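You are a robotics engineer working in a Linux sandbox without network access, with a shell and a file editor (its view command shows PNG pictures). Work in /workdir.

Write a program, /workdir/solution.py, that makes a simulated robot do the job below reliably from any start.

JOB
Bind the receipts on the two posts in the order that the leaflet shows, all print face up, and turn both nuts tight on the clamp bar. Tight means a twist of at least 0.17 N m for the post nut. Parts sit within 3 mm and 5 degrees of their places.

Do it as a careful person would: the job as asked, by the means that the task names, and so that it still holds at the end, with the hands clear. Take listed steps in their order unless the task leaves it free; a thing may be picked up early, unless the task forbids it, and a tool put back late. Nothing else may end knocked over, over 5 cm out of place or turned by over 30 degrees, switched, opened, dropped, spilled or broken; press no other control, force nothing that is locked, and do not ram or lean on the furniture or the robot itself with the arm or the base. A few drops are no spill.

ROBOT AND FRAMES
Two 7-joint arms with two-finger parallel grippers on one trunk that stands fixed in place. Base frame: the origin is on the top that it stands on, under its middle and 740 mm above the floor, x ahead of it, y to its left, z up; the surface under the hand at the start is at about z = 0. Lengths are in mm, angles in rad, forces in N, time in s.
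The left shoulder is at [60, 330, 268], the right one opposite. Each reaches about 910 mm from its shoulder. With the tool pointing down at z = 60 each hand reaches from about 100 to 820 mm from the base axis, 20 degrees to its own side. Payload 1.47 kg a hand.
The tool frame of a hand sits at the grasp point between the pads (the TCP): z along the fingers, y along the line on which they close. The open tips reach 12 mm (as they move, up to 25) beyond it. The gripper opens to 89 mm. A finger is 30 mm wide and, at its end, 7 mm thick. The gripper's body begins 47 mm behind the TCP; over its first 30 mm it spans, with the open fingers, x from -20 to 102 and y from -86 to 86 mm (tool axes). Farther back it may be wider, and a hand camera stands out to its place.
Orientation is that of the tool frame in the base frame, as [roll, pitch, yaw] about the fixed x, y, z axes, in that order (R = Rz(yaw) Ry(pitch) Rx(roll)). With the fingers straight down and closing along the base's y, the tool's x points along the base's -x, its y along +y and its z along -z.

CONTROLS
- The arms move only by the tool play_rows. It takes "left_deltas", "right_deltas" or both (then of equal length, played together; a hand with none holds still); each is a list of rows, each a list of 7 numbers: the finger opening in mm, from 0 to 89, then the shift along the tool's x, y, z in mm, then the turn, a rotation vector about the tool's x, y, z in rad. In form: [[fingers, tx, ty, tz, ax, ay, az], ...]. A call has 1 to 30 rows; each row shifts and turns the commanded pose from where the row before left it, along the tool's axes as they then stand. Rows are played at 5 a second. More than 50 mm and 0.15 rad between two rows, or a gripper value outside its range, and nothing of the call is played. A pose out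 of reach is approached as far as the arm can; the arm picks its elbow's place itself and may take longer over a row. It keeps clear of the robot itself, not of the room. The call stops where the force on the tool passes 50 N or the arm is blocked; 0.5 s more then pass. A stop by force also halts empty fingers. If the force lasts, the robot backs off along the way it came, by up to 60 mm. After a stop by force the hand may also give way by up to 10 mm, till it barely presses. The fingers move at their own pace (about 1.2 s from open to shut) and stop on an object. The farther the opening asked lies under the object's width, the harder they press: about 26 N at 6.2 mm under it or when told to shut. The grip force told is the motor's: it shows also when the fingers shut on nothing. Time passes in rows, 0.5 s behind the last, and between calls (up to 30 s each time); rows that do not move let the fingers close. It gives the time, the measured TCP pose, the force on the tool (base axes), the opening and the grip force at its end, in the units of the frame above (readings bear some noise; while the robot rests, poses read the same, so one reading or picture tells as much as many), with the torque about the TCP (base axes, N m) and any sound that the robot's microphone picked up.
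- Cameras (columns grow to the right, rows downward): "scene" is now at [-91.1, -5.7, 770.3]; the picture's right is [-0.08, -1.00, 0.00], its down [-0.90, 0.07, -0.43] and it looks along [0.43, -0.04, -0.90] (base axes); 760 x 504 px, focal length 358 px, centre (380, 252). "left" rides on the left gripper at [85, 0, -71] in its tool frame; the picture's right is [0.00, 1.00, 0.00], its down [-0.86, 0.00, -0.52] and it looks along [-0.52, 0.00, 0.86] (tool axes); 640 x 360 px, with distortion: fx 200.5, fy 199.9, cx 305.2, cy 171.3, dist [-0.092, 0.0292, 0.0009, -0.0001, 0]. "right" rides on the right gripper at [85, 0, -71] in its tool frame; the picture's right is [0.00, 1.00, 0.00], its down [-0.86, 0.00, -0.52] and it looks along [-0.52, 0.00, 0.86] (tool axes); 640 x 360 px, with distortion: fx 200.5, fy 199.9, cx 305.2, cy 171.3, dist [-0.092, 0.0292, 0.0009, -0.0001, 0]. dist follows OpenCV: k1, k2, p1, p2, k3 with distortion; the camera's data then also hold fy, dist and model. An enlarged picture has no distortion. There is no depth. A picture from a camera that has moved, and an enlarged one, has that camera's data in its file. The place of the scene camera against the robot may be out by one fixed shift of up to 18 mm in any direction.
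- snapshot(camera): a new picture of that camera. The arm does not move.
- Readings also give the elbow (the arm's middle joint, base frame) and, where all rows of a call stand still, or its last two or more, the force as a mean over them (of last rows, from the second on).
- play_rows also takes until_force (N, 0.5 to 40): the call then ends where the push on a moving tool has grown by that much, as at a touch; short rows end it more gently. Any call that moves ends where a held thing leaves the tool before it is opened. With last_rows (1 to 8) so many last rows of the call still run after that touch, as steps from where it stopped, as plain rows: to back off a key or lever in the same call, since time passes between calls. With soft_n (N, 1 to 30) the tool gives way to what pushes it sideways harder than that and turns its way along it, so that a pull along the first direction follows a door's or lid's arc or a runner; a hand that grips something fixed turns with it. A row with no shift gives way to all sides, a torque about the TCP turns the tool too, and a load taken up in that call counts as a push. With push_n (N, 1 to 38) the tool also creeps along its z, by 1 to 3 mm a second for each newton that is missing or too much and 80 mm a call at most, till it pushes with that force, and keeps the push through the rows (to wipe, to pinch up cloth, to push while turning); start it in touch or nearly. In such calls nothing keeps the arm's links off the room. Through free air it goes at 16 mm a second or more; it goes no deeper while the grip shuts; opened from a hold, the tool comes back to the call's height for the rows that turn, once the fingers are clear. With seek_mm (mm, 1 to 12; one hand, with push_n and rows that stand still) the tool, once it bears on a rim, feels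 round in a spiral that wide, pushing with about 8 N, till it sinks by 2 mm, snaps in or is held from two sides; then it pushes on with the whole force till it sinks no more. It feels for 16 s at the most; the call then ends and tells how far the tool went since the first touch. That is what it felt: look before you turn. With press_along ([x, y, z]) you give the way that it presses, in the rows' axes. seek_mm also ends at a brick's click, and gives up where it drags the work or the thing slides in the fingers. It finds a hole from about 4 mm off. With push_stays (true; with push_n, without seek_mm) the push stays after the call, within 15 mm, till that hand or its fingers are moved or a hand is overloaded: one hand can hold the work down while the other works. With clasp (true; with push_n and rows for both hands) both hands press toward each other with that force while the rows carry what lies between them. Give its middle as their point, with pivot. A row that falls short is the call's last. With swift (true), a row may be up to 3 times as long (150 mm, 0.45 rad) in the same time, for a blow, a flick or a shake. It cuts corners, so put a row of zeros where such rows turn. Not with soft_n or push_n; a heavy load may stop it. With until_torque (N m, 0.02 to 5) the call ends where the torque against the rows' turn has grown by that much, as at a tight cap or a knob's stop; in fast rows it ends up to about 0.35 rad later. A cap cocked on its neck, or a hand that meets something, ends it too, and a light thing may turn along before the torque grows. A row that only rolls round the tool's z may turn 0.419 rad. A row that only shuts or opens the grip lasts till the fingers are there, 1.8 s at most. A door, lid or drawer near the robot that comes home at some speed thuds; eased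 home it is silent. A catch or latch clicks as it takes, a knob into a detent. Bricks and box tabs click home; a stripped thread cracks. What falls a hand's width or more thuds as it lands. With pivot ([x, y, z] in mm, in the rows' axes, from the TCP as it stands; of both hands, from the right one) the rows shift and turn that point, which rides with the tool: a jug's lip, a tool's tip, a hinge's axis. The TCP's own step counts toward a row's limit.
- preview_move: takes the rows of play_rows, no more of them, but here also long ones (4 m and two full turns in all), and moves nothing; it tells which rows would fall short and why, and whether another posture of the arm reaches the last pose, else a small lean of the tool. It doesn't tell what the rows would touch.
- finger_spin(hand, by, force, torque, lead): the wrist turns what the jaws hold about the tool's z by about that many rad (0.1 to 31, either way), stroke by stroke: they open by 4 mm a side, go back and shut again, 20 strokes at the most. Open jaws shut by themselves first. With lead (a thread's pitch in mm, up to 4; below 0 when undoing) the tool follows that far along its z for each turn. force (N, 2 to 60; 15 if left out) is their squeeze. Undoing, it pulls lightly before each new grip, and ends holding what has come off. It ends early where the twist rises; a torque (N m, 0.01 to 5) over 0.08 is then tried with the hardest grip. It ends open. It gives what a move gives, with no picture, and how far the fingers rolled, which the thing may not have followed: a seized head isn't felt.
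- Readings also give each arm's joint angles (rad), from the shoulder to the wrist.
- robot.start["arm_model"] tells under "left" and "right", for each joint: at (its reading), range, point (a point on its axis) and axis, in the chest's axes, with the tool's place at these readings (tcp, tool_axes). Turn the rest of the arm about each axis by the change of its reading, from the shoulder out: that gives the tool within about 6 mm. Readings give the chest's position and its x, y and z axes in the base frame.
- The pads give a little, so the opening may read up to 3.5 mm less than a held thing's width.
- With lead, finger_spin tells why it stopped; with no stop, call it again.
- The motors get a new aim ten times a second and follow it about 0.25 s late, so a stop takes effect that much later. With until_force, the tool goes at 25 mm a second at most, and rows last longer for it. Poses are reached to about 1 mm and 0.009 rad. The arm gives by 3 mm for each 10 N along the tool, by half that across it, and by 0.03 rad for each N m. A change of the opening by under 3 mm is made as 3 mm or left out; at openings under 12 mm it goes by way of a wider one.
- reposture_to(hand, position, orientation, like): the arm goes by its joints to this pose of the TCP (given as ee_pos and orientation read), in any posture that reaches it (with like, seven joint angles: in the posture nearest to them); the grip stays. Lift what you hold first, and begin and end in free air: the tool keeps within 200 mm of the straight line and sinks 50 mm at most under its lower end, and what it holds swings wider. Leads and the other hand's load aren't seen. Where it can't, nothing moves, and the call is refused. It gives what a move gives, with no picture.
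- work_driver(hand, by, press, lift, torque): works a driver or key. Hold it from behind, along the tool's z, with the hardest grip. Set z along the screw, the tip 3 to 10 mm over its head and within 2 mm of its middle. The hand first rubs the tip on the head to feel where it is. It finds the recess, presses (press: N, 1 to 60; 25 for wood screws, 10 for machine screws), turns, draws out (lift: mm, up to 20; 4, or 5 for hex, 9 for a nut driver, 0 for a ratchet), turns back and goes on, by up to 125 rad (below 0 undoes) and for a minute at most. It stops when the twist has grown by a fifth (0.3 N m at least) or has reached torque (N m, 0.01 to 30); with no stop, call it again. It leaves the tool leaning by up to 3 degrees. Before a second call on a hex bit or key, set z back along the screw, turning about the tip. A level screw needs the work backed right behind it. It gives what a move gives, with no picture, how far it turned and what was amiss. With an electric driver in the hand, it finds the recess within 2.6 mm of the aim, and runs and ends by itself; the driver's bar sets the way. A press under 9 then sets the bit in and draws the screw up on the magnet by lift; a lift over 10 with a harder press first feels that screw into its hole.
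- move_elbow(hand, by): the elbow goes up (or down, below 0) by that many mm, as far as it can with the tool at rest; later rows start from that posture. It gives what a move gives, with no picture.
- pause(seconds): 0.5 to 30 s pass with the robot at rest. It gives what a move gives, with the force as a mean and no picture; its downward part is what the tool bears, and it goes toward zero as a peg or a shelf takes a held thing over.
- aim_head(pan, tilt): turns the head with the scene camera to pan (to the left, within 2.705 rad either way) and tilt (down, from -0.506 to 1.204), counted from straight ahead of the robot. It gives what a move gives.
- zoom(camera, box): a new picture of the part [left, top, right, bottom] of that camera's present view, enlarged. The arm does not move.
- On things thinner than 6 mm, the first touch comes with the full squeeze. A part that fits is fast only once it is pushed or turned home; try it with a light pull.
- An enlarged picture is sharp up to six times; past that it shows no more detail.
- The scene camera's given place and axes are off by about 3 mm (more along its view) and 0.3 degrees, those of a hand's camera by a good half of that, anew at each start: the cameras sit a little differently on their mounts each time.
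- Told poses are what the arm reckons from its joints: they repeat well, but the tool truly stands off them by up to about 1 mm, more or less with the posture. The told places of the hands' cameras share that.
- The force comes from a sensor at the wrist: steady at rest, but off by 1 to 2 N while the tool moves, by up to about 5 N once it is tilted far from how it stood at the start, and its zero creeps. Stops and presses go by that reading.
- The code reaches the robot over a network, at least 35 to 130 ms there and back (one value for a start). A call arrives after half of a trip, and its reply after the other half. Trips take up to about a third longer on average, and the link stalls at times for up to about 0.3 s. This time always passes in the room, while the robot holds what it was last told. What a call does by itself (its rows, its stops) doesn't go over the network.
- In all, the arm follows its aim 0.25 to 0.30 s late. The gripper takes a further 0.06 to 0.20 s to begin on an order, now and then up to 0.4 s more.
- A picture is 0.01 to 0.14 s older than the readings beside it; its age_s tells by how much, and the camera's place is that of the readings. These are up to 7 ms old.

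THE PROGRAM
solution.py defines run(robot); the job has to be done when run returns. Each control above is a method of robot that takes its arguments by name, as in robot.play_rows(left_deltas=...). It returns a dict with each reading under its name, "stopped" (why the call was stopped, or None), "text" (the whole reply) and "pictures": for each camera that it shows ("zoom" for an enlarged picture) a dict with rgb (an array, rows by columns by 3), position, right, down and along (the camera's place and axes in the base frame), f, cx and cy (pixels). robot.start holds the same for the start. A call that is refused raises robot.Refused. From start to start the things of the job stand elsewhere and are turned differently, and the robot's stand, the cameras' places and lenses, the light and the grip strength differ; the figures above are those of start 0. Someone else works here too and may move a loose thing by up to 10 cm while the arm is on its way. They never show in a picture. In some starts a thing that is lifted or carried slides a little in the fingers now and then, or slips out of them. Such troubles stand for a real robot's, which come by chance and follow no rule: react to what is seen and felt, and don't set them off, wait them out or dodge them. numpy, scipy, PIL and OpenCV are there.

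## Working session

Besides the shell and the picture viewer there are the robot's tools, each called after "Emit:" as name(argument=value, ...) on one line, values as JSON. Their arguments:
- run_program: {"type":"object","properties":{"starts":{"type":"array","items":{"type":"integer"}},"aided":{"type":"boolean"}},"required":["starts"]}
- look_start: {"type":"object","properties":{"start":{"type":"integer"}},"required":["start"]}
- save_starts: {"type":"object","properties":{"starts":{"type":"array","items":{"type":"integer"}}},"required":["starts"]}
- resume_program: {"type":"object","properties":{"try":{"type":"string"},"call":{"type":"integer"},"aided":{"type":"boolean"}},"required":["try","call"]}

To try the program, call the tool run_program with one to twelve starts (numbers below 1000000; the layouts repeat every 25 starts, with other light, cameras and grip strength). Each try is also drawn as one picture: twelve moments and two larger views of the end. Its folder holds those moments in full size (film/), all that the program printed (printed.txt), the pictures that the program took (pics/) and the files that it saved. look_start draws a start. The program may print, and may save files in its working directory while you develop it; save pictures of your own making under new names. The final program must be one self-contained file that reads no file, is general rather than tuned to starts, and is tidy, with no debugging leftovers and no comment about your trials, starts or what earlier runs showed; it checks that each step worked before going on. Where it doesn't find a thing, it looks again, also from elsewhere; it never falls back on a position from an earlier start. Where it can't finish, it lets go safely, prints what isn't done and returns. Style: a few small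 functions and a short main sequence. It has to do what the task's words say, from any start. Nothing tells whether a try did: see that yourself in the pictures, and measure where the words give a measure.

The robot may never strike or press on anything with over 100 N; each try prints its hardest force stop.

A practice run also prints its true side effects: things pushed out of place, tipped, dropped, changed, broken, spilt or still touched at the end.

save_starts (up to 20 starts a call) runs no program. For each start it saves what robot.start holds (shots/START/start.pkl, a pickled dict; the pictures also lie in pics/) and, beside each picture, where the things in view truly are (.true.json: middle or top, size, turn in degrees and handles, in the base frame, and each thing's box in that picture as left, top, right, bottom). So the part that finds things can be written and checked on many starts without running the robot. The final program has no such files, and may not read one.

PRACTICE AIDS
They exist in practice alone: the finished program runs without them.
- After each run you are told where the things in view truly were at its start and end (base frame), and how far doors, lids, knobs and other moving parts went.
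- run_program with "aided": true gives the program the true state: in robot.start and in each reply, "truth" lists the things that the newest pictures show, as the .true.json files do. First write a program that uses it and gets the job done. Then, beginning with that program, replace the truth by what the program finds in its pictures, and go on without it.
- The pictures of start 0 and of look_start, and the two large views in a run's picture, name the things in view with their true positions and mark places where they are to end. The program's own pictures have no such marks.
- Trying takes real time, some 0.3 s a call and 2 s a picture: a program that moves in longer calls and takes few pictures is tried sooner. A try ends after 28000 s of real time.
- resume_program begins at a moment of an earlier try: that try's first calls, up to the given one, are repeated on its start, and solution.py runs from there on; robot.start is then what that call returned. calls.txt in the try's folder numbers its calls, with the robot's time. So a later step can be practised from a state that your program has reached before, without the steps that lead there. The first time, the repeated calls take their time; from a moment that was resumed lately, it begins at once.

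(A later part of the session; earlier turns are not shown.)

```bash
cd /workdir; cat src/b_see.py
```

```text
# ---------------------------------------------------------------- seeing

GOOD = 0.5      # share of a part's edges that has to be found
FALLEN = [*itertools.product((5, 20, 40, 60, 80), [(0, 0, 0)]),     # heights and tilts at which a part may land
          *itertools.product((18, 35, 60), [(0.5, 0, 0), (-0.5, 0, 0), (1.1, 0, 0), (-1.1, 0, 0), (0, 0.4, 0), (0, -0.4, 0)])]
TRIED = []  #D


def project(picture, points):
    rays = points - picture["position"]
    depth = np.maximum(rays @ picture["along"], 1.0)
    return np.stack([picture["f"] * (rays @ picture["right"]) / depth + picture["cx"] - 0.5,
                     picture["f"] * (rays @ picture["down"]) / depth + picture["cy"] - 0.5], -1)


def sample(image, pixels):
    """Colours at these pixels; NaN outside the picture."""
    return cv2.remap(image, pixels.astype(np.float32), None, cv2.INTER_LINEAR, borderValue=(np.nan,) * 3)


def tint(rgb):
    red, green, blue = np.moveaxis(np.log(rgb + 4.0), -1, 0)
    return np.stack([red - green, blue - green, (red + green + blue) / 3], -1)


def wood_tint(picture):
    """The tint of the wooden top, which stands for the camera's colour cast and exposure."""
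    tints = tint(picture["rgb"][::3, ::3]).reshape(-1, 3)
    wooden = (np.abs(tints[:, :2] - (0.18, -0.31)) < 0.17).all(1)
    return np.median(tints[wooden], 0) if wooden.sum() > 200 else np.array([0.18, -0.31, 4.45])


def likeness(picture, rgb, part):
    """How well each colour suits the part, from 0 to 1. Vivid colours and black shift most with the light."""
    off = tint(rgb) - picture["wood"] - part.colour
    slack = 0.075 + 0.16 * np.hypot(part.colour[0] + 0.19, part.colour[1] - 0.31) + 0.04 * (part == NUT)
    far = (off[..., 0] ** 2 + off[..., 1] ** 2) / slack ** 2 + ((off[..., 2] + 0.1) / (1.4 * part.shade)) ** 2
    return np.nan_to_num(1 / (1 + (far / 2) ** 2))


def box_corners(left, bottom, right, top):
    return np.array([[left, bottom], [right, bottom], [right, top], [left, top]], float)


def circle(x, y, radius, count):
    angles = np.arange(count) * 2 * np.pi / count
    return np.c_[x + radius * np.cos(angles), y + radius * np.sin(angles)]


def outline(part, margin=0):
    x, y = np.array(part.size[:2]) / 2 + margin
    if part == NUT:
        return circle(0, 0, x, 32)
    corners = box_corners(-x, -y, x, y)
    if part.tab is None:
        return corners
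    return np.insert(corners, 2, box_corners(x, part.tab - 6.9, x + 14, part.tab + 6.9), axis=0)


def space_round(part, place, margin):
    """Points that span the part and a margin round it."""
    rim = outline(part, margin)
    return apply(place, np.c_[rim, np.zeros(len(rim))])


def line(start, end, spacing):
    """Rows of point and tangent along a straight edge."""
    start, way = np.array(start, float), np.subtract(end, start)
    length = np.linalg.norm(way)
    count = max(1, int(length / spacing)) if length > 0.5 else 0
    return np.array([[*(start + way * (i + 0.5) / count), *way / length] for i in range(count)]).reshape(-1, 6)


def contour(corners, eye, top=0, foot=0):
    """The edges of a counterclockwise polygon at the height top, but at foot where the eye sees its wall."""
    edges = []
    for start, end in zip(corners, np.roll(corners, -1, 0)):
        z = foot if (eye[:2] - start) @ (end[1] - start[1], start[0] - end[0]) > 0 else top
        edges.append(line((*start, z), (*end, z), 3.5))
    return np.vstack(edges)


def grazed(edges, eye, radius):
    """Moves edges from the core of a rounded shape out to where the eye's rays graze it."""
    outward = np.cross(edges[:, 3:], eye - edges[:, :3])
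    return np.c_[edges[:, :3] + radius * outward / np.linalg.norm(outward, axis=1, keepdims=True), edges[:, 3:]]


def finger_edges():
    """The outline of the wide open fingers as their camera sees it, in the tool frame."""
    spans = np.array([[(15, 52.1, -4), (15, 52.1, 9)], [(13.3, 50, 12.2), (13.3, 47.4, 12.2)],
                      [(8, 44.4, 10.2), (-12, 44.4, 10.2)], [(-14.3, 44.4, 8), (-14.3, 44.4, -20)]])
    return np.vstack([line(*ends, 0.8) for ends in (*spans, *spans[:, ::-1] * (1, -1, 1))])


def visible_edges(part, eye):
    """The part's edges as the eye sees them: rows of point, tangent and group (0 outline, 1 holes or posts, 2 label)."""
    if part == FINGERS:
        return np.pad(finger_edges(), ((0, 0), (0, 1)))
    thickness, radius = part.size[2], part.rounding
    wall = 0 if part in (BAR, BAR_ON_EDGE, NUT) else thickness      # their walls mirror what lies round them
    groups = [(0, grazed(contour(outline(part, -radius), eye, -radius, radius - wall), eye, radius))]
    groups += [(1, contour(circle(*hole, 16)[::-1], eye, 0, -thickness * (thickness < 4))) for hole in part.holes]
    if part.label:
        groups.append((2, contour(box_corners(*part.label), eye)))
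    if part == BACK:
        threads = [(tip - (0, 0, 15), tip - (0, 0, 2.5)) for tip in POSTS]
        groups += [(1, grazed(line(*ends[::way], 1), eye, 2.5)) for ends in threads for way in (1, -1)]
    return np.vstack([np.c_[edges, np.full(len(edges), group)] for group, edges in groups])


def as_block(part, place):
    """A block is a pose with the low and the high corner of a box."""
    rim = outline(part, 1)
    return place, (*rim.min(0), -part.size[2] - 0.5), (*rim.max(0), 0.3)


def moved(by, blocks):
    return tuple((by @ place, low, high) for place, low, high in blocks)


def hidden(points, eye, blocks):
    """Which points lie behind any of the blocks."""
    mask = np.zeros(len(points), bool)
    for place, low, high in blocks:
        start = apply(inv(place), eye)
        rays = apply(inv(place), points) - start + 1e-9
        crossings = np.sort([(np.array(low) - start) / rays, (np.array(high) - start) / rays], 0)
        enter, leave = crossings[0].max(1), crossings[1].min(1)
        mask |= (enter < leave) & (enter < 1) & (leave > 0)
    return mask


def edges_in_view(picture, part, place, blocks):
    edges = visible_edges(part, apply(inv(place), picture["position"]))
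    points = apply(place, edges[:, :3])
    pixels = project(picture, points)
    framed = ((pixels > 8) & (pixels + 8 < picture["rgb"].shape[1::-1])).all(1)
    return edges[framed & ~hidden(points, picture["position"], [*blocks, *moved(place, part.load)])]


def edge_offsets(picture, part, place, edges, reach):
    """For each edge point: how far off (px) the picture's edge lies, within about reach mm, and how clear it is."""
    rims = np.c_[edges[:, :2], np.where(edges[:, 2] == -WAD_SIZE[2], 0, edges[:, 2])]
    pixels, along, rims = (project(picture, apply(place, p)) for p in (edges[:, :3], edges[:, :3] + edges[:, 3:6], rims))
    along = (along - pixels) / (np.linalg.norm(along - pixels, axis=1, keepdims=True) + 1e-9)
    outward = along[:, ::-1] * (-1, 1)
    span = max(1.5, reach * picture["f"] / np.linalg.norm(place[:3, 3] - picture["position"]))
    steps = np.arange(-int(1.5 * span) - 5, int(1.5 * span) + 5.1, 0.5)
    across = pixels[:, None] + steps[:, None] * outward[:, None]
    colours = np.mean([sample(picture["smooth"], across + shift * along[:, None]) for shift in (-1, 0, 1)], 0)
    change = np.nan_to_num(np.linalg.norm(colours[:, 8:-4] - colours[:, 4:-8], axis=2))
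    steps, to_rim = steps[6:-6], ((rims - pixels) * outward).sum(1, keepdims=True)
    steps = np.where(abs(steps - to_rim) < abs(steps), steps - to_rim, steps)     # a wall shows by its rim or its foot
    own = likeness(picture, colours, part)
    border = np.where(edges[:, 6:] == 0, 0.15 + own[:, 1:-11] * (1.2 - own[:, 11:-1]), 1)
    peaks = (change >= np.roll(change, 1, 1)) & (change >= np.roll(change, -1, 1))
    merit = (peaks * np.sqrt(change) * border * np.exp(-0.5 * (steps / span) ** 2))[:, 1:-1]
    best, rows = merit.argmax(1) + 1, np.arange(len(edges))
    before, at, after = (change[rows, best + i] for i in (-1, 0, 1))
    offsets = steps[rows, best] + 0.25 * (before - after) / np.minimum(before - 2 * at + after, -1e-6)
    return outward, offsets, np.clip((at - 4) / 8, 0, 1) * (merit.max(1) > 0), span


def fit(picture, part, guess, slack, blocks=()):
    """Refines a pose until the part's edges lie on the picture's. slack: how far its height (mm) and tilt may be off.

    Returns the pose and, for each group of edges in view, the share that was found; the outline comes first.
    """
    place = guess
    prior = np.diag(1 / np.array([30, 30, slack[0], slack[1], slack[1], 0.5]))
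    for reach in (7, 5, 3.5, 2.5, 2.5, 1.5, 1.5, 1, 0.7, 0.7):
        edges = edges_in_view(picture, part, place, blocks)
        if len(edges) < 25:
            return place, [0.0]
        outward, offsets, clarity, span = edge_offsets(picture, part, place, edges, reach)
        pixels = project(picture, apply(place, edges[:, :3]))
        slopes = np.stack([((project(picture, apply(place @ pose(d[:3], d[3:]), edges[:, :3])) - pixels)
                            * outward).sum(1) for d in np.eye(6) * 1e-3], 1) * 1e3
        drift = inv(guess) @ place
        drift, step = np.r_[drift[:3, 3], turn_of(drift)], np.zeros(6)
        for scale in (span, span / 2, span / 3, span / 4):
            weights = clarity / (1 + ((offsets - slopes @ step) / scale) ** 2) ** 2 / scale ** 2 / 4
            step = np.linalg.solve(slopes.T * weights @ slopes + prior ** 2,
                                   slopes.T @ (weights * offsets) - prior ** 2 @ drift)
        place = place @ pose(step[:3], step[3:])
    found = clarity * (np.abs(offsets - slopes @ step) < 0.7 * span)
    return place, [found[edges[:, 6] == group].mean() for group in np.unique(edges[:, 6])]


def patches(picture, part, plane, extent, count):
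    """Poses in the plane, within extent (x, y) of its origin, of the patches most like the part in colour and shape."""
    cell = 2.0
    length, width, thickness = part.size
    xs, ys = (np.arange(-half - length / 2, half + length / 2, cell) for half in extent)
    grid = np.stack([*np.meshgrid(xs, ys), np.full((len(ys), len(xs)), -thickness / 2)], -1)
    like = likeness(picture, sample(picture["smooth"], project(picture, apply(plane, grid))), part).astype(np.float32)
    u, v = np.meshgrid(*[np.arange(-int(length / 3) - 4, int(length / 3) + 5) * cell] * 2)
    angles = [0] if part == NUT else np.radians(np.arange(-88, 90, 4))
    scores = []
    for angle in angles:
        x, y = u * np.cos(angle) + v * np.sin(angle), v * np.cos(angle) - u * np.sin(angle)
        out = np.hypot(x, y) - length / 2 if part == NUT else np.maximum(abs(x) - length / 2, abs(y) - width / 2)
        rim, ring = (out < 0) & (out > -14), (out > 2) & (out < 10)
        scores.append(cv2.filter2D(like, -1, rim / rim.sum() - 0.8 * ring / ring.sum(), borderType=cv2.BORDER_CONSTANT))
    score, turn = np.max(scores, 0), np.argmax(scores, 0)
    for _ in range(count):
        at = np.unravel_index(score.argmax(), score.shape)
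        if score[at] < 0.25:
            return
        yield plane @ level(*grid[at][:2], 0, angles[turn[at]])
        score[np.linalg.norm(grid - grid[at], axis=2) < max(width / 2, 25)] = 0


def coloured(picture, part, place, blocks):
    """Whether the rim of the part's top has its colour, as far as it is in view."""
    corners = outline(replace(part, tab=None), -3)
    points = apply(place, contour(corners, np.zeros(3))[:, :3])
    points = points[~hidden(points, picture["position"], [*blocks, *moved(place, part.load)])]
    return len(points) > 0 and likeness(picture, sample(picture["smooth"], project(picture, points[None])), part).mean() > 0.25


def along_ray(picture, place, z):
    """The pose at this height that lies behind the same pixel."""
    ray = picture["position"] - place[:3, 3]
    return pose(ray * (z - place[2, 3]) / ray[2]) @ place


def detect(picture, part, plane, extent, blocks, fallen=False):
    """The part's pose at or near the plane's origin, or None. A freer fit has to be clearly better to be believed."""
    slacks = ((0.3, 0.003), (10, 0.003)) if part == NUT else ((10, 0.003), (10, 0.15))
    turns = (0,) if part in (NUT, BAR, BAR_ON_EDGE) else (0, np.pi)
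    guesses = [patch @ level(0, 0, 0, turn) for patch in patches(picture, part, plane, extent, 2) for turn in turns]
    guesses.append(plane)
    if fallen:
        part, slacks = replace(part, label=()), slacks[1:]
        guesses = [along_ray(picture, guess, z) @ pose(turn=tilt) for guess in guesses for z, tilt in FALLEN
                   if part != NUT or not any(tilt)]
    best, least = None, GOOD + 0.1 * fallen
    for guess, (rank, slack) in itertools.product(guesses, enumerate(slacks)):
        place, shares = fit(picture, part, guess, slack, blocks)
        TRIED.append((min(shares), place))  #D
        another = part == NUT and abs(place[2, 3] - guess[2, 3]) > 30
        if min(shares) - 0.08 * rank > least and not another and coloured(picture, part, place, blocks):
            best, least = place, min(shares) - 0.08 * rank
    return best


def print_share(picture, part, place, blocks):
    """How much of the part's top, away from its edges and holes, is darker or lighter than the rest."""
    grid = np.stack(np.meshgrid(np.arange(-55, 55, 0.5), np.arange(-23, 9, 0.5), 0), -1)[:, :, 0]
    points = apply(place, grid)
    light = np.nan_to_num(tint(sample(picture["smooth"], project(picture, points)))[..., 2]).astype(np.float32)
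    seen = (light > 0) & ~hidden(points.reshape(-1, 3), picture["position"], blocks).reshape(light.shape)
    marks = np.maximum(*(cv2.morphologyEx(light, kind, np.ones((9, 9))) for kind in (cv2.MORPH_TOPHAT, cv2.MORPH_BLACKHAT)))
    return (seen & (marks > 0.25)).sum() / (seen.sum() + 1)


def develop(picture, wood):
    return dict(picture, wood=wood, smooth=cv2.GaussianBlur(picture["rgb"].astype(np.float32), (0, 0), 0.7))


def box_round(lens, points):
    """The box, in a camera's whole picture, that takes in these points."""
    flat = (project(lens, points) - (lens["cx"], lens["cy"])) / lens["f"]
    square, (k1, k2, *_) = np.minimum((flat ** 2).sum(1, keepdims=True), 3), lens.get("dist", (0, 0))
    pixels = flat * (1 + k1 * square + k2 * square ** 2) * lens["f"] + (lens["cx"], lens["cy"])
    size = np.array(lens["rgb"].shape[1::-1])
    return np.r_[np.clip(pixels.min(0) - 8, 0, size - 60), np.clip(pixels.max(0) + 8, 60, size)].astype(int).tolist()
```

```bash
cd /workdir; cat src/c_move.py
```

```text
# ---------------------------------------------------------------- moving

DOWN = pose(turn=(np.pi, 0, 0))     # turns a level frame into a tool frame with the fingers down
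PARKED = [-0.3, -0.96, -0.39, 2.5, -0.32, 1.56, -0.53]
ERR = []  #D
TRAVEL = 150                        # height of the TCP at which a held part clears the posts and the cartons


class Setback(Exception):
    """A step did not work out; it may when it is begun anew."""


class NotFound(Setback):
    pass


class OutOfReach(Setback):
    pass


def fingertip(opening):
    """How far the fingertips reach beyond the TCP."""
    return np.interp(opening, [0, 25, 40, 55, 62, 70, 89], [24.8, 25.2, 24, 22, 20.7, 18.7, 12.2])


def raised(place, by):
    return level(0, 0, by) @ place


def at_height(place, z):
    return raised(place, z - place[2, 3])


def drawn_back(tool, by):
    return tool @ pose((0, 0, -by))


def hover(tool):
    return drawn_back(tool, (TRAVEL - tool[2, 3]) / -tool[2, 2])


def rows_along(start, goals, opening, step, turn_step):
    rows = []
    for goal in goals:
        shift, turn = goal[:3, 3] - start[:3, 3], turn_of(inv(start) @ goal)
        count = int(max(np.linalg.norm(shift) / step, np.linalg.norm(turn) / turn_step)) + 1
        for i in range(count):
            axes = (start @ pose(turn=turn * i / count))[:3, :3]
            rows.append([float(value) for value in (opening, *shift @ axes / count, *turn / count)])
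        start = goal
    return rows


class Arm:
    """One arm with its camera. tool is its measured pose, aim the commanded one, from which the rows go on."""

    def __init__(self, robot, name):
        self.robot, self.name, self.side = robot, name, 1 if name == "left" else -1
        self.base = np.array([60, 330 * self.side])
        self.opening, self.parked, self.stretched = 89, False, False
        self.read(robot.start)
        self.aim = self.tool
        self.lens, self.lens_tool = robot.start["pictures"][name], self.tool
        self.eye, self.wood = apply(inv(self.tool), self.lens["position"]), wood_tint(self.lens)

    def read(self, reply):
        turn = Rotation.from_euler("xyz", reply[self.name + "_orientation"]).as_rotvec()
        self.tool = pose(reply[self.name + "_ee_pos"], turn)
        self.width, self.torque = reply[self.name + "_grip_width"], reply[self.name + "_wrist_torque"][2]
        self.wrist = -self.side * reply[self.name + "_joint angles"][6]     # grows as the tool rolls clockwise

    def play(self, rows, **limits):
        """Tells whether the rows were played to their end."""
        reply = self.robot.play_rows(**{self.name + "_deltas": rows}, **limits)
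        self.read(reply)
        self.stretched = "out of reach" in reply["text"]
        done = not reply["stopped"] and not self.stretched
        tell(self, reply, done)  #D
        if not done or "push_n" in limits:
            self.aim = self.tool
        return done

    def rest(self, count=1):
        return [[self.opening] + [0] * 6] * count

    def move(self, *goals, step=45, **limits):
        """Moves straight from goal to goal. Tells whether it got to the last."""
        rows = rows_along(self.aim, goals, self.opening, step, 0.14) + self.rest()
        self.aim, self.parked = goals[-1], False
        return all(self.play(rows[first:first + 30], **limits) for first in range(0, len(rows), 30))

    def sink(self, goal):
        """Goes straight down until it touches. The first legs are short, and each makes up for the play in the joints."""
        top, trim = self.aim[2, 3], np.zeros(2)
        for z in [*np.arange(top - 4, max(top - 38, goal[2, 3] + 2), -4), goal[2, 3]]:
            trim += 0.6 * (self.aim[:2, 3] - trim - self.tool[:2, 3])
            touched = not self.move(level(*trim, 0) @ at_height(goal, z), step=5, until_force=4)
            ERR.append(np.linalg.norm(self.tool[:2, 3] - goal[:2, 3]))  #D
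            if touched:
                break
        note("sink", np.array(ERR)); del ERR[:]  #D

    def roll(self, by, **limits):
        count = int(abs(by) / 0.4) + 1
        self.aim = self.aim @ pose(turn=(0, 0, by))
        return self.play([[self.opening, 0, 0, 0, 0, 0, by / count]] * count + self.rest(2), **limits)

    def grip(self, opening):
        self.opening = float(min(opening, 89))
        self.play(self.rest())

    def holds(self, part):
        return abs(self.width - part.size[1]) < 2.5

    def lift(self):
        if self.aim[2, 3] < TRAVEL - 1:
            self.move(at_height(self.aim, TRAVEL), step=25)

    def park(self):
        """Swings the arm out of the way of the other one and of the head's view."""
        if not self.parked:
            goal = level(200, 520 * self.side, 300) @ DOWN
            self.lift()
            self.move(*self.route(self.aim, goal))
            with contextlib.suppress(self.robot.Refused):
                self.read(self.robot.reposture_to(hand=self.name, position=goal[:3, 3].tolist(),
                                                  orientation=[np.pi, 0, 0], like=PARKED))
                self.aim = goal
            self.parked = True

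    def bearing(self, place):
        x, y = place[:2, 3] - self.base
        return np.arctan2(y, x)

    def twist(self, place):
        """How far the wrist is wound at this tool pose."""
        return wrap(yaw_of(place) - self.bearing(place))

    def route(self, start, goal):
        """Waypoints that keep off the arm's own base and turn the wrist the way it is free to."""
        yaws = [self.bearing(end) + self.twist(end) for end in (start, goal)]
        leans = [turn_of(level(0, 0, 0, -yaw) @ end @ DOWN) for yaw, end in zip(yaws, (start, goal))]
        nearest = min(300, *(np.linalg.norm(end[:2, 3] - self.base) + 40 for end in (start, goal)))
        points = []
        for share in (0.25, 0.5, 0.75):
            position, yaw, lean = (a + (b - a) * share for a, b in ((start[:3, 3], goal[:3, 3]), yaws, leans))
            out = position[:2] - self.base
            out *= max(1, nearest / np.linalg.norm(out))
            points.append(level(*(self.base + out), position[2], yaw) @ pose(turn=lean) @ DOWN)
        return points + [goal]

    def plan(self, path):
        """Long rows that travel to the path's first pose and go on along it."""
        return rows_along(self.aim, self.route(self.aim, path[0]) + path[1:], self.opening, 1000, 4)

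    def reaches(self, path):
        return reach_together({self: path})

    def travel(self, goal):
        if not self.move(*self.route(self.aim, goal)):
            raise Setback("the %s hand was stopped on its way" % self.name)
        off = inv(goal) @ self.tool
        if np.linalg.norm(off[:3, 3]) > 1.5 or np.linalg.norm(turn_of(off)) > 0.012:
            note("resync", off)  #D
            self.aim = self.tool

    def look(self, points):
        """An enlarged picture of the space round these points."""
        box = box_round(self.lens, apply(self.lens_tool @ inv(self.tool), points))
        picture = self.robot.zoom(camera=self.name, box=box)["pictures"]["zoom"]
        return develop(dict(picture, position=apply(self.tool, self.eye)), self.wood)

    def blocks(self):
        """The gripper, as boxes that hide things from its camera."""
        half, tip = self.width / 2, fingertip(self.width)
        boxes = [((-45, -65, -200), (45, 65, -46))]
        for side in (-1, 1):
            for x, outer, low in ((16, half + 12, tip + 1), (19, half + 44, tip - 36)):
                boxes.append(((-x, min(side * half, side * outer), -50), (x, max(side * half, side * outer), low)))
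        return [(self.tool, low, high) for low, high in boxes]


def reach_together(paths):
    """Whether these hands, one after the other, can each follow its path."""
    plans, deltas = {arm: arm.plan(path) for arm, path in paths.items()}, {}
    for arm in plans:
        deltas[arm.name + "_deltas"] = [row for mover, rows in plans.items()
                                        for row in (rows if mover is arm else arm.rest(len(rows)))]
    try:
        text = arm.robot.preview_move(**deltas)["text"]
    except arm.robot.Refused as refusal:
        text = str(refusal)
    return "every row is in reach" in text


class Head:
    """The scene camera, aimed at the middle of the top."""

    def __init__(self, robot):
        self.robot = robot
        robot.aim_head(pan=-0.15, tilt=1.15)
        self.lens = robot.snapshot(camera="scene")["pictures"]["scene"]
        self.wood = wood_tint(self.lens)

    def look(self, points):
        return develop(self.robot.zoom(camera="scene", box=box_round(self.lens, points))["pictures"]["zoom"], self.wood)

    def blocks(self):
        return []
```

```bash
cd /workdir; cat src/d_job.py; cat src/z_debug.py
```

```text
# ---------------------------------------------------------------- finding

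ELBOW_ROOM = 270    # nearer than this to an arm's base, the binder is hard to work at
POST_BLOCKS = tuple((np.eye(4), (x - 4, y - 4, 0), (x + 4, y + 4, z)) for x, y, z in POSTS)


class Job:
    """The robot, and what is known of the binder: the pose of its back and the parts on its posts."""

    def __init__(self, robot):
        self.arms, self.head = [Arm(robot, "right"), Arm(robot, "left")], Head(robot)
        self.binder, self.stack = None, []
        self.held = None        # hand, part and the tool pose at which it was taken
        self.tried = []         # holds or stances that were tried in the present step
        self.again = False      # whether that step has had a setback
        self.chance = np.random.default_rng(0)

    def park(self, but=None):
        for arm in self.arms:
            if arm is not but:
                arm.park()

    def seat(self, part, post=0):
        """The place of the next part, in the frame of the back."""
        top = sum(below.size[2] for below, _ in self.stack if below != NUT) + part.size[2]
        return level(*POSTS[post, :2], top) if part == NUT else level(-6, 15.5 * (part == BAR), top)

    def blocks(self):
        """The stack, in the frame of the back."""
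        return tuple(as_block(part, seat) for part, seat in self.stack)

    def is_bound(self, part, place):
        return any(part == bound and np.linalg.norm((self.binder @ seat - place)[:3, 3]) < 15 for bound, seat in self.stack)

    def at_binder(self, place):
        return (np.abs(apply(inv(self.binder), place[:3, 3])[:2]) < (100, 65)).all()


def top_sheet(stack):
    """The uppermost sheet of the binder, with what stands on it, and its seat."""
    part, seat = ([(BACK, np.eye(4))] + [item for item in stack if item[0] not in (BAR, NUT)])[-1]
    above = tuple(as_block(*item) for item in stack if item[0] in (BAR, NUT))
    return part if part == BACK else replace(part, load=moved(inv(seat), POST_BLOCKS + above)), seat


def calibrate(arm):
    """Finds where the camera sits on the hand, by where it sees the fingers."""
    picture = arm.look(space_round(FINGERS, arm.tool, 12))
    place, (quality,) = fit(picture, FINGERS, arm.tool, (10, 0.002))
    note("calibrate", arm.name, quality, apply(inv(place), picture["position"]), keep("fingers", picture, part=FINGERS, place=place))  #D
    if quality > GOOD:
        arm.eye = apply(inv(place), picture["position"])


def overview(camera, middle, extent):
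    return camera.look(apply(middle, np.c_[box_corners(-1, -1, 1, 1) * extent, np.zeros(4)]))


def survey(job):
    """Cameras that overlook the top, each with the middle and the extent of its share: the head, then the hands."""
    for _ in range(2):
        job.park()
        yield job.head, level(240, -80, 0), (290, 560)
    for arm, y in zip(np.repeat(job.arms, 2), (-450, -130, 130, 400)):
        job.park(but=arm)
        arm.opening = 89
        arm.travel(level(job.chance.uniform(340, 400), y + job.chance.uniform(-40, 40), 300) @ DOWN)
        yield arm, level(240, y, 0), (290, 340)


def examine(camera, part, place, blocks=(), extent=35, fallen=False):
    """The part's pose from an enlarged picture, or None if it is not near this place."""
    picture, blocks = camera.look(space_round(part, place, extent - 5)), [*blocks, *camera.blocks()]
    found = detect(picture, part, place, (extent, extent), blocks)
    if found is None and fallen:
        found = detect(picture, part, place, (extent, extent), blocks, fallen)
    note("examine", part.name, tried(), found is not None and "print %.3f" % print_share(picture, part, found, blocks), keep("examine", picture, part=part, place=place, blocks=blocks, extent=extent, fallen=fallen, found=found))  #D
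    return found


def sightings(job, part, height, fallen=False, looks=6):
    """Level poses at which the part is seen. The survey goes on only as far as they are asked for."""
    for camera, middle, extent in itertools.islice(survey(job), looks):
        picture, seen = overview(camera, middle, extent), []
        note("survey", part.name, keep("survey", picture, part=part, place=raised(middle, height), extent=extent, blocks=camera.blocks()))  #D
        for patch in patches(picture, part, raised(middle, height), extent, 4):
            seen += [place for place in [examine(camera, part, patch, fallen=fallen)] if place is not None]
            if seen and part != NUT:
                break
        for place in sorted(seen, key=lambda at: at[1, 3]):
            yield level(*place[:2, 3], place[2, 3] if fallen and place[2, 3] > height + 25 else height, yaw_of(place))


def place_binder(job, top, seat, place):
    """Takes the binder's pose from that of its uppermost sheet. The posts hide which way round a sheet lies."""
    yaw = yaw_of(place)
    if top != BACK:
        yaw = yaw_of(job.binder) + wrap(2 * (yaw - yaw_of(job.binder))) / 2
    job.binder = level(*place[:2, 3], BACK.size[2], yaw) @ level(-seat[0, 3], 0, 0)


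def find_binder(job):
    """Finds the binder by its uppermost sheet. If that is covered, the last pose seen stands."""
    top, seat = top_sheet(job.stack)
    for place in sightings(job, top, BACK.size[2] + seat[2, 3], looks=6 if job.binder is None else 1):
        return place_binder(job, top, seat, place)
    if job.binder is None:
        raise NotFound("the binder is not to be seen")


def free_spots(job, part):
    """Level poses for the part on bare wood where the hands work at ease, the roomiest first."""
    camera, middle, extent = next(survey(job))
    picture, cell = overview(camera, middle, extent), 3
    grid = np.stack(np.meshgrid(np.arange(0, 540, cell), np.arange(-560, 420, cell), 0), -1)[:, :, 0]
    tints = np.nan_to_num(tint(sample(picture["smooth"], project(picture, grid))) - picture["wood"], nan=9)
    rough = cv2.morphologyEx(tints[..., 2], cv2.MORPH_GRADIENT, np.ones((3, 3))) > 0.22
    bare = (np.abs(cv2.blur(tints, (3, 3))) < (0.1, 0.14, 0.6)).all(-1) & ~rough
    room = cell * cv2.distanceTransform(np.pad(bare, 1).astype(np.uint8), cv2.DIST_L2, 5)[1:-1, 1:-1]
    nearest, elbow_room = (190, ELBOW_ROOM + 20) if part == BACK else (130, 230)
    easy = (grid[..., 0] > nearest) & (grid[..., 0] < 420)
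    for arm in job.arms:
        easy &= np.linalg.norm(grid[..., :2] - arm.base, axis=2) > elbow_room
    angles, pixels = np.arange(8) * np.pi / 8, grid[..., :2] - grid[0, 0, :2]
    ends = (part.size[0] - part.size[1]) / 2 * np.c_[np.cos(angles), np.sin(angles)]
    rooms = [np.min([sample(room, (pixels + way * end) / cell) for way in (-1, 0, 1)], 0) for end in ends]
    score = np.minimum(np.nan_to_num(np.max(rooms, 0)), 80) - np.linalg.norm(grid - (280, 0, 0), axis=2) / 40
    score, spots = score * easy, []
    while len(spots) < 5 and score.max() > part.size[1] / 2 + 5:
        at = np.unravel_index(score.argmax(), score.shape)
        spots.append(level(*grid[at][:2], part.size[2], angles[np.argmax([each[at] for each in rooms])]))
        note("spot", spots[-1], score[at])  #D
        score[np.linalg.norm(grid - grid[at], axis=2) < 70] = 0
    keep("spots", picture, part=part, spots=spots, bare=bare)  #D
    return spots


# ---------------------------------------------------------------- picking up and putting down

def holding(part, place, turn, offset, lean):
    """A tool pose in the frame of the part, with the fingers along its long sides and clear of what lies under it."""
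    depth = {BACK: 7, BAR: 7, BAR_ON_EDGE: 7, NUT: 11, COVER: 3}.get(part, 6 if part.tab else 10)
    if place[2, 3] < 8 or place[2, 3] > 19:
        depth = min(depth, part.size[2])
    tips = level(0, 0, 15 * np.sin(lean) - depth, turn) @ level(offset, 0, 0) @ DOWN @ pose(turn=(0, lean, 0))
    return drawn_back(tips, fingertip(part.size[1]))


def symmetric(part, place):
    """The poses in which the part looks as it does at this one."""
    count = {NUT: 8, BAR: 2, BAR_ON_EDGE: 2}.get(part, 1)
    return [place @ level(0, 0, 0, 2 * np.pi * i / count) for i in range(count)]


def bumps(job, part, tool):
    """Whether the gripper, open round this part, would touch the posts or the stack."""
    top = job.seat(COVER)[2, 3] - COVER.size[2]
    points = [contour(outline(BACK), np.zeros(3))[:, :3], contour(outline(COVER, -2), np.zeros(3), top, top)[:, :3] - (6, 0, 0),
              *(POSTS - (0, 0, below) for below in range(0, 70, 10))]
    x, y, z = apply(inv(tool) @ job.binder, np.vstack(points)).T
    aside = abs(y) - part.size[1] / 2
    fingers = (abs(x) < 20) & (aside > 4) & (aside < np.where(z < -8, 48, 18)) & (z < 15)
    body = (abs(x) < 24 - z / 7) & (abs(y) < 65) & (z < -44)
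    camera = (x > 55) & (x < 107) & (abs(y) < 22) & (z < -44)
    return (fingers | body | camera).any()


def wrist_reach(arm, tool):
    return np.linalg.norm(drawn_back(tool, 270)[:2, 3] - arm.base)


def awkwardness(job, arm, part, tool):
    """Grows with the reach, the wrist's winding, and the hand's nearness to its base, the binder and the leaflet."""
    wide = part.size[1] / 2 + 47
    foremost = apply(tool, [(0, wide, -12), (0, -wide, -12), (102, 0, -50), (-40, 0, -150)])[:, 0].max()
    return (np.linalg.norm(tool[:2, 3] - arm.base) / 400 + abs(arm.twist(tool)) / 8 + max(0, foremost - 490) / 30
            + max(0, 215 - wrist_reach(arm, tool)) / 8 + 20 * bumps(job, part, tool))


def grasps(part):
    """Turn, offset along the part and lean of the holds to choose from."""
    if part == NUT:
        return [(turn, 8 * (lean > 0), lean) for turn in np.arange(24) * np.pi / 12 for lean in (0, 0.25, 0.5, 0.7, 0.85)]
    offsets = (-6, 6, -25, -35, -50) if part == BACK else (0, -25, 25) if part.tab else (0, -20, 20, -45)
    return itertools.product((0, np.pi), offsets, (0, 0.25, 0.45, 0.65))


def choose(job, part, place, onward):
    """The plainest hand and hold that reach the part and one of the paths onward."""
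    def cost(option):
        arm, (_, offset, lean), hold = option
        flush = part.tab and not 8 < place[2, 3] < 19      # only a fingertip's corner gets at such a thin edge
        worn = sum(1.5 * (option[:2] == earlier) + 0.7 * (lean == earlier[1][2]) for earlier in job.tried)
        return awkwardness(job, arm, part, place @ hold) + abs(offset) / 25 + 8 * abs(lean - 0.25 * bool(flush)) + worn

    options = [(arm, grasp, holding(part, place, *grasp)) for arm in job.arms for grasp in grasps(part)]
    for arm, grasp, hold in sorted(options, key=cost):
        above, paths = hover(place @ hold), onward(arm, hold)
        if paths and abs(arm.twist(above)) < 3.05 and 185 < wrist_reach(arm, above) < 760:
            job.park(but=arm)
            there = [above, place @ hold, above]
            if arm.reaches(there) and any(arm.reaches(there + arm.route(above, p[0]) + p[1:]) for p in paths):
                note("choose", arm.name, np.array(grasp), cost((arm, grasp, hold)))  #D
                return arm, grasp
    raise OutOfReach("no hand reaches the " + part.name)


def take(arm, part, tool):
    """Goes down round the part and grips it. Tells whether it is between the fingers.

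    The fingers reach farther as they shut, so the hand feels for what lies under the part and leaves room for that.
    """
    arm.opening = part.size[1] + 10
    growth = fingertip(part.size[1]) - fingertip(arm.opening)
    if arm.move(hover(tool), drawn_back(tool, min(85, TRAVEL - tool[2, 3]))):
        arm.move(drawn_back(tool, -growth - 1), until_force=4)
    short = growth - (inv(tool) @ arm.tool)[2, 3]
    if short < 7:
        arm.move(drawn_back(tool, max(0, short - 0.3)))
        arm.grip(part.size[1] - 7)
    note("take", part.name, tool, "short", short, (inv(tool) @ arm.tool)[:3, 3], "width", arm.width)  #D
    if not arm.holds(part):
        release(arm, part)
    return arm.holds(part)


def release(arm, part):
    arm.grip(part.size[1] + 9)
    arm.move(hover(arm.aim), step=25)


def grasp_at(job, part, place, onward):
    """Looks at the part from close by and grips it. Returns hand and hold, or None if it is not there."""
    for _ in range(5):
        arm, grasp = choose(job, part, place, onward)
        arm.opening = 89
        arm.travel(hover(place @ holding(part, place, *grasp)))
        expected, place = place, examine(arm, part, place, fallen=job.again)
        if place is None or job.is_bound(part, place):
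            return None
        place = min(symmetric(part, place), key=lambda same: np.linalg.norm(turn_of(inv(expected) @ same)))
        if np.linalg.norm(turn_of(inv(expected) @ place)) < 0.2 and abs(place[2, 3] - expected[2, 3]) < 15:
            job.tried.append((arm, grasp))
            if take(arm, part, place @ holding(part, place, *grasp)):
                job.held = arm, part, arm.aim
                return arm, inv(place) @ arm.aim
    raise Setback("the %s could not be gripped" % part.name)


def pick(job, part, onward):
    """Finds the part and lifts it. Returns the hand and the tool's pose in the frame of the part."""
    for place in sightings(job, part, part.size[2] + 12 * (part.tab is not None or part == COVER), job.again):
        found = grasp_at(job, part, place, onward)
        if found:
            arm = found[0]
            if job.at_binder(place):    # it may have a post through it
                arm.move(at_height(arm.aim, TRAVEL), step=8, until_force=10)
            else:
                arm.move(drawn_back(arm.aim, 25), step=12)
            arm.move(hover(arm.aim), step=30)
            if not arm.holds(part):
                raise Setback("the %s slipped out" % part.name)
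            return found
    raise NotFound("the %s is not to be seen" % part.name)


def put_down(job, tool):
    """Lowers what is held until it rests, about at this tool pose, and lets go."""
    arm, part, _ = job.held
    arm.move(drawn_back(tool, 35))
    arm.move(tool, until_force=4)
    release(arm, part)
    job.held = None


def set_aside(job, part):
    """Lays the part on a free spot and returns that. A bar on its edge is set down so slanted that it falls flat."""
    count = 8 if part == NUT else 2
    spots = [spot @ level(0, 0, 0, 2 * np.pi * i / count) for spot in free_spots(job, part) for i in range(count)]
    if part == BAR_ON_EDGE:
        spots = [spot @ level(0, 0, -15) @ pose(turn=(0.65, 0, 0)) @ level(0, 0, 18) for spot in spots]

    def paths(arm, hold):
        tools = [spot @ hold for spot in spots]
        return [[hover(tool), tool] for tool in tools if abs(arm.twist(tool)) < 2.8 and 215 < wrist_reach(arm, tool) < 700
                and awkwardness(job, arm, part, tool) < 3][:6]

    arm, hold = pick(job, part, paths)
    above, tool = reachable(arm, paths(arm, hold))[0]
    arm.travel(above)
    put_down(job, tool)
    return tool @ inv(hold)


def make_room(job):
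    """Moves the empty binder to where both hands get at it."""
    if min(np.linalg.norm(job.binder[:2, 3] - arm.base) for arm in job.arms) < ELBOW_ROOM:
        job.binder = set_aside(job, BACK)
< truncated lines 301-359 >
... seat, blocks, extent)
    if place is not None:
        place_binder(job, top, seat, place)
    return place is not None


def measure_posts(job, arm, blocks):
    """Refines the binder's pose by the back and its posts. Tells whether they were seen."""
    picture = arm.look(np.vstack([space_round(BACK, job.binder, 15), apply(job.binder, POSTS + (0, 0, 8))]))
    back, blocks, place = replace(BACK, load=job.blocks()), [*blocks, *arm.blocks()], job.binder
    for _ in range(2):
        place, shares = fit(picture, back, level(*place[:2, 3], BACK.size[2], yaw_of(place)), (1.5, 0.002), blocks)
    note("posts", np.array(shares), place, keep("binder", picture, part=back, place=place, guess=job.binder, blocks=blocks, tool=arm.tool))  #D
    seen = min(shares[0], np.mean(shares)) > GOOD
    if seen:
        job.binder = place
    return seen


def line_up(job, arm, part, seat, hold, attempt):
    """Measures the held part and the posts, and brings its holes just over them. Returns the tool's goal, or None."""
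    paths = reachable(arm, ways_to(job, part, seat)(arm, hold))
    view, _, goal = paths[attempt % len(paths)]
    seat, expected = inv(job.binder) @ goal @ inv(hold), job.binder
    arm.travel(view)
    hold = in_hand(arm, part, hold)
    blocks = [as_block(part, arm.tool @ inv(hold))]
    if not spot_binder(job, arm, job.stack, blocks) and not measure_posts(job, arm, blocks):
        arm.travel(raised(view, 110) @ pose((60, 0, 0)))
        spot_binder(job, arm, job.stack, [as_block(part, arm.tool @ inv(hold))], 130)
        return None
    shifted = np.linalg.norm(apply(job.binder, POSTS) - apply(expected, POSTS), axis=1).max() > 45
    if shifted or not measure_posts(job, arm, blocks):
        return None
    above = raised(job.binder @ seat @ hold, POSTS[0, 2] + 14 + part.size[2] - seat[2, 3])
    arm.move(at_height(above, max(TRAVEL, above[2, 3])), above)
    return job.binder @ seat @ in_hand(arm, part, hold)


def lower(arm, part, goal):
    """Slides the part down the posts, feeling for the way where it catches. Tells whether it may be let go."""
    goal = raised(goal, {BAR: -0.7, COVER: 1.5, NUT: 6}.get(part, 6 if part.tab else 0))

    def caught():
        return arm.tool[2, 3] > goal[2, 3] + 1.9 and arm.holds(part)

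    arm.sink(goal)
    note("lower: left", arm.tool[2, 3] - goal[2, 3])  #D
    for _ in range(0 if arm.stretched else 2):
        if caught():
            arm.move(at_height(arm.aim, goal[2, 3]), step=4, until_force=7)
            note("pushed: left", arm.tool[2, 3] - goal[2, 3])  #D
        if caught():
            arm.play(arm.rest(3), push_n=6, seek_mm=2, press_along=(-arm.aim[2, :3]).tolist())
            note("sought: left", arm.tool[2, 3] - goal[2, 3])  #D
    return not caught()


def thread(job, part, seat):
    """Fetches the part and puts it on the posts. Returns the hand, which still holds it."""
    try:
        arm, hold = pick(job, part, ways_to(job, part, seat))
    except (OutOfReach, NotFound) as trouble:
        if isinstance(trouble, NotFound) and part != BAR:
            raise
        set_aside(job, BAR_ON_EDGE if isinstance(trouble, NotFound) else part)
        arm, hold = pick(job, part, ways_to(job, part, seat))
    for attempt in range(6):
        goal = line_up(job, arm, part, seat, hold, attempt)
        if goal is not None:
            if lower(arm, part, goal) or (arm.tool @ inv(hold))[2, 3] < 60:
                return arm
            arm.lift()
    raise Setback("the %s does not go onto the posts" % part.name)


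def visit(job):
    """Brings an empty hand to where it sees the binder from the side, and returns it."""
    def effort(arm, view):
        return awkwardness(job, arm, BAR, view) + (2 if arm.parked else abs(arm.twist(view) - arm.twist(arm.aim)) / 3)

    views = [viewpoint(job.binder @ level(0, 0, 0, turn) @ DOWN, side) for turn in (0, np.pi) for side in (1, -1)]
    for arm, view in sorted(itertools.product(job.arms, views), key=lambda option: effort(*option)):
        job.park(but=arm)
        if abs(arm.twist(view)) < 2.95 and arm.reaches([view]):
            arm.opening = 89
            arm.travel(view)
            return arm
    raise Setback("no hand reaches the binder")


def on_posts(job, part, seat):
    """The part's pose if it is on the posts, at whatever height."""
    arm, model = visit(job), replace(part, load=() if part == NUT else moved(inv(seat), POST_BLOCKS))
    place = examine(arm, model, job.binder @ seat) if spot_binder(job, arm, job.stack + [(part, seat)]) else None
    if place is None or not measure_posts(job, arm, [as_block(part, place)]):
        return None
    place = min(symmetric(part, place), key=lambda same: np.linalg.norm(turn_of(inv(job.binder @ seat) @ same)))
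    off = inv(job.binder @ seat) @ place
    note("on posts", part.name, off)  #D
    return place if np.abs(off[:2, 3]).max() < 6 and off[2, 3] > -4 else None


def regrip(job, part, place):
    """Takes hold of a part that is on the posts. Returns the hand and the hold."""
    def paths(_, hold):
        return [] if part == NUT and tilt_of(hold) > 0.1 else [[hover(place @ hold)]]

    found = grasp_at(job, part, place, paths)
    job.held = None
    if not found:
        raise Setback("the binder has moved")
    return found


def bind(job, part, seat):
    """Puts the part on the posts and checks that it lies in its seat."""
    def seated():
        return place is not None and place[2, 3] < (job.binder @ seat)[2, 3] + 2.2

    place = on_posts(job, part, seat) if job.again else None
    if part == NUT or not seated():
        if place is None:
            arm = thread(job, part, seat)
        else:
            arm, hold = regrip(job, part, place)
            lower(arm, part, at_height(place, (job.binder @ seat)[2, 3]) @ hold)
        job.held = None
        if part == NUT:
            run_down(arm, (job.binder @ seat)[2, 3])
        release(arm, part)
        place = on_posts(job, part, seat)
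        if not seated():
            raise Setback("the %s does not lie in its seat" % part.name)
    job.stack.append((part, seat))


# ---------------------------------------------------------------- tightening

TIGHT = 0.21        # N m, with some margin
FACET = np.pi / 4   # the fingers grip a nut best on its flats, which lie this far apart
WRIST = 2.7         # how far the last joint is turned either way


def wind_back(arm, centre, facets):
    """Opens, goes back to the centre, winds the wrist back and grips the nut again. Returns the torque's zero."""
    arm.grip(37)
    arm.aim = arm.tool
    arm.move(level(*centre, yaw_of(arm.tool)) @ DOWN)
    arm.roll(-FACET * facets)
    zero = arm.torque
    arm.grip(15)
    if not arm.holds(NUT):
        raise Setback("the nut is not between the fingers")
    return zero


def run_down(arm, top):
    """Spins the gripped nut, whose top is to end at this height, in long strokes until it is snug."""
    centre = (*arm.tool[:2, 3], top - 9.5 + fingertip(NUT.size[1]))
    for stroke in range(16):
        if stroke or arm.wrist > 1:
            wind_back(arm, centre, int((WRIST + arm.wrist) / FACET))
        free = arm.roll(WRIST - arm.wrist, push_n=5, until_torque=0.1)
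        note("  run", arm.tool, "w", arm.width, "wrist", arm.wrist)  #D
        if not free:
            return
    raise Setback("the nut does not get snug")


def stances(job, seat):
    """Ways for one hand to turn this nut while the other blocks the far end of the stack, the plainest first.

    Each gives the blocking hand with its path, and the turning hand with its pose in the middle of a stroke.
    """
    nut, found = job.binder @ seat, []
    far_end = job.binder @ level(-6, 0, 38, np.pi * (seat[0, 3] > 0)) @ level(48, -WAD_SIZE[1] / 2, 0)
    for (blocker, turner), swing, lean, roll in itertools.product(
            itertools.permutations(job.arms), (0, 0.5, 1, 1.5), (0.4, 0.7), (-np.pi / 2, np.pi / 2)):
        slant = level(0, -15 * np.cos(swing) - 6 * np.sin(swing), 0, -swing) @ pose(turn=(0, lean, 0)) @ level(0, 0, 0, roll)
        beside, against = (drawn_back(far_end @ level(0, -gap, 0) @ slant @ DOWN, fingertip(0)) for gap in (12, 0))
        wrist = drawn_back(against, 270)
        grips = [level(*nut[:3, 3], turner.bearing(nut) + twist) @ holding(NUT, nut, 0, 0, 0) for twist in (-1.4, 0, 1.4)]
        grip = min(grips, key=lambda tool: tool[:2, 0] @ (wrist - nut)[:2, 3])
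        reaches = np.array([np.linalg.norm(at[:2, 3] - arm.base) for arm, at in ((blocker, wrist), (turner, nut))])
        crowding = max(0, against[:2, 0] @ (nut - against)[:2, 3])
        if abs(blocker.twist(against)) < 2.7 and reaches.min() > 190 and wrist[0, 3] < 540:
            cost = np.maximum(reaches, 330).sum() + 2 * crowding + 20 * abs(blocker.twist(against)) - 150 * lean
            found.append((cost, blocker, [at_height(beside, TRAVEL), beside, against], turner, grip))
    return [stance[1:] for stance in sorted(found, key=lambda stance: stance[0])]


def block(job, seat):
    """Sets one hand against the stack, so that it cannot turn along with this nut. Returns the stance."""
    job.park()
    for blocker, path, turner, grip in stances(job, seat)[len(job.tried):]:
        strokes = [grip @ pose(turn=(0, 0, way * FACET)) for way in (-1, 1)]
        job.tried.append(path)
        if reach_together({blocker: path, turner: [hover(grip), *strokes]}):
            note("stance", blocker.name, path[2], grip)  #D
            blocker.opening = 0
            blocker.travel(path[0])
            if not blocker.move(path[1], until_force=5):
                raise Setback("something is in the way beside the binder")
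            blocker.move(path[2], step=5, until_force=3)
            return blocker, path, turner, grip
    job.tried = []
    raise Setback("the hands cannot both get at the binder")


def turn_tight(arm):
    """Turns the gripped nut in short steps until its twist, read at rest, has twice been tight.

    Returns how far it turned before the first of these readings.
    """
    centre, tight = arm.tool[:3, 3], []
    for step in range(120):
        if step % 8 == 0:
            zero = wind_back(arm, centre, 2 if step else 1)
        arm.roll(FACET / 4)
        note("  turn", arm.tool, "w", arm.width, "twist", arm.torque - zero, "wrist", arm.wrist, "turned", (step + 1) * FACET / 4)  #D
        if arm.torque - zero > TIGHT and arm.holds(NUT):
            tight.append(step * FACET / 4)
        if len(tight) == 2:
            return tight[0]
    raise Setback("the nut does not get tight")


def tighten(job, seat):
    """Tightens a nut that is down. Returns how far it turned."""
    arm = visit(job)
    spot_binder(job, arm, job.stack)
    if not measure_posts(job, arm, ()):
        raise Setback("the binder has moved")
    blocker, path, arm, grip = block(job, seat)
    arm.opening = 89
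    arm.travel(hover(grip))
    place = examine(arm, NUT, job.binder @ seat)
    if place is None or not take(arm, NUT, level(*place[:2, 3], grip[2, 3], yaw_of(grip)) @ DOWN):
        raise Setback("the nut could not be gripped")
    turned = turn_tight(arm)
    release(arm, NUT)
    blocker.move(path[1])
    arm.park()
    return turned


def tighten_both(job):
    """Each nut eases the other as it squeezes the stack, so they are tightened in turn until one stays put."""
    for count, (_, seat) in enumerate(job.stack[-2:] * 4):
        if insist(job, tighten, seat) < 1.2 and count > 0:
            return
    raise Setback("the nuts keep turning")


# ---------------------------------------------------------------- the job

def insist(job, step, *arguments):
    """Does a step, and after a setback clears up, looks for the binder and begins it anew."""
    job.tried = []
    for attempt in range(6):
        job.again = attempt > 0
        try:
            if job.again and step is not find_binder:
                find_binder(job)
            return step(job, *arguments)
        except Setback as setback:
            print("Setback:", setback)
            trouble = setback
            recover(job)
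    raise trouble


def run(robot):
    job = Job(robot)
    try:
        for arm in job.arms:
            calibrate(arm)
        insist(job, find_binder)
        insist(job, make_room)
        insist(job, set_aside, COVER)       # it may lie on parts that go on before it
        for part in LEAFLET_ORDER:
            insist(job, bind, part, job.seat(part))
        for post in range(2):
            insist(job, bind, NUT, job.seat(NUT, post))
        tighten_both(job)
        print("Done: the receipts are bound and both nuts are tight.")
    except (Setback, robot.Refused) as trouble:
        missing = [part.name for part in (*LEAFLET_ORDER, NUT, NUT)[len(job.stack):]]
        print("Not done: %s. Still to do: %s." % (trouble, ", ".join(missing + ["the last tightening"])))
    recover(job)


import pickle, time
np.set_printoptions(precision=2, suppress=True, linewidth=200)
LOG, CALLS = [], [0, 0.0]


def show(place):
    return "[%.1f %.1f %.1f y%.1f t%.1f]" % (*place[:3, 3], np.degrees(yaw_of(place)), np.degrees(tilt_of(place)))


OUT = open("notes.txt", "w", buffering=1)
plain_print = print


def print(*items):
    plain_print(*items, file=OUT)
    if not str(items[0]).split()[0].isdigit() and items[0] != "bound":
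        plain_print(*items)


def note(*items):
    print("%4.0f #%d" % (CALLS[1], CALLS[0]), *[show(i) if getattr(i, "shape", 0) == (4, 4) else "%.2f" % i if isinstance(i, (float, np.floating)) else i for i in items])


def keep(tag, picture, **more):
    if "part" in more:
        more["part"] = dict(more["part"].__dict__)
    LOG.append(dict(tag=tag, t=CALLS[1], picture={k: v for k, v in picture.items() if k != "smooth"}, **more))
    return len(LOG) - 1


def tell(arm, reply, done):
    lines = [l for l in reply["text"].splitlines() if not l.startswith(("left_", "right_", "time", "chest", "head", "left joints", "right joints", "stopped", "picture"))]
    if not done or lines:
        note("  !", arm.name, arm.tool, "w", arm.width, "F", reply[arm.name + "_ft_force"], (reply["stopped"] or "")[:90], str(lines)[:220])


def tried():
    best = sorted(TRIED, key=lambda t: -t[0])[:2]
    del TRIED[:]
    return ["%.2f %s" % (q, show(p)) for q, p in best]


class Spy:
    def __init__(self, robot):
        self.robot = robot

    def __getattr__(self, name):
        thing = getattr(self.robot, name)
        if name in ("start", "Refused"):
            return thing

        def call(**arguments):
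            reply = thing(**arguments)
            CALLS[0] += 1
            CALLS[1] = reply.get("time", CALLS[1])
            return reply
        return call


plain_run = run


def run(robot):
    began = time.process_time()
    try:
        plain_run(Spy(robot))
    finally:
        pickle.dump(LOG, open("log.pkl", "wb"))
        print("end: robot time %.0f, calls %d, cpu %.0f" % (CALLS[1], CALLS[0], time.process_time() - began))
```

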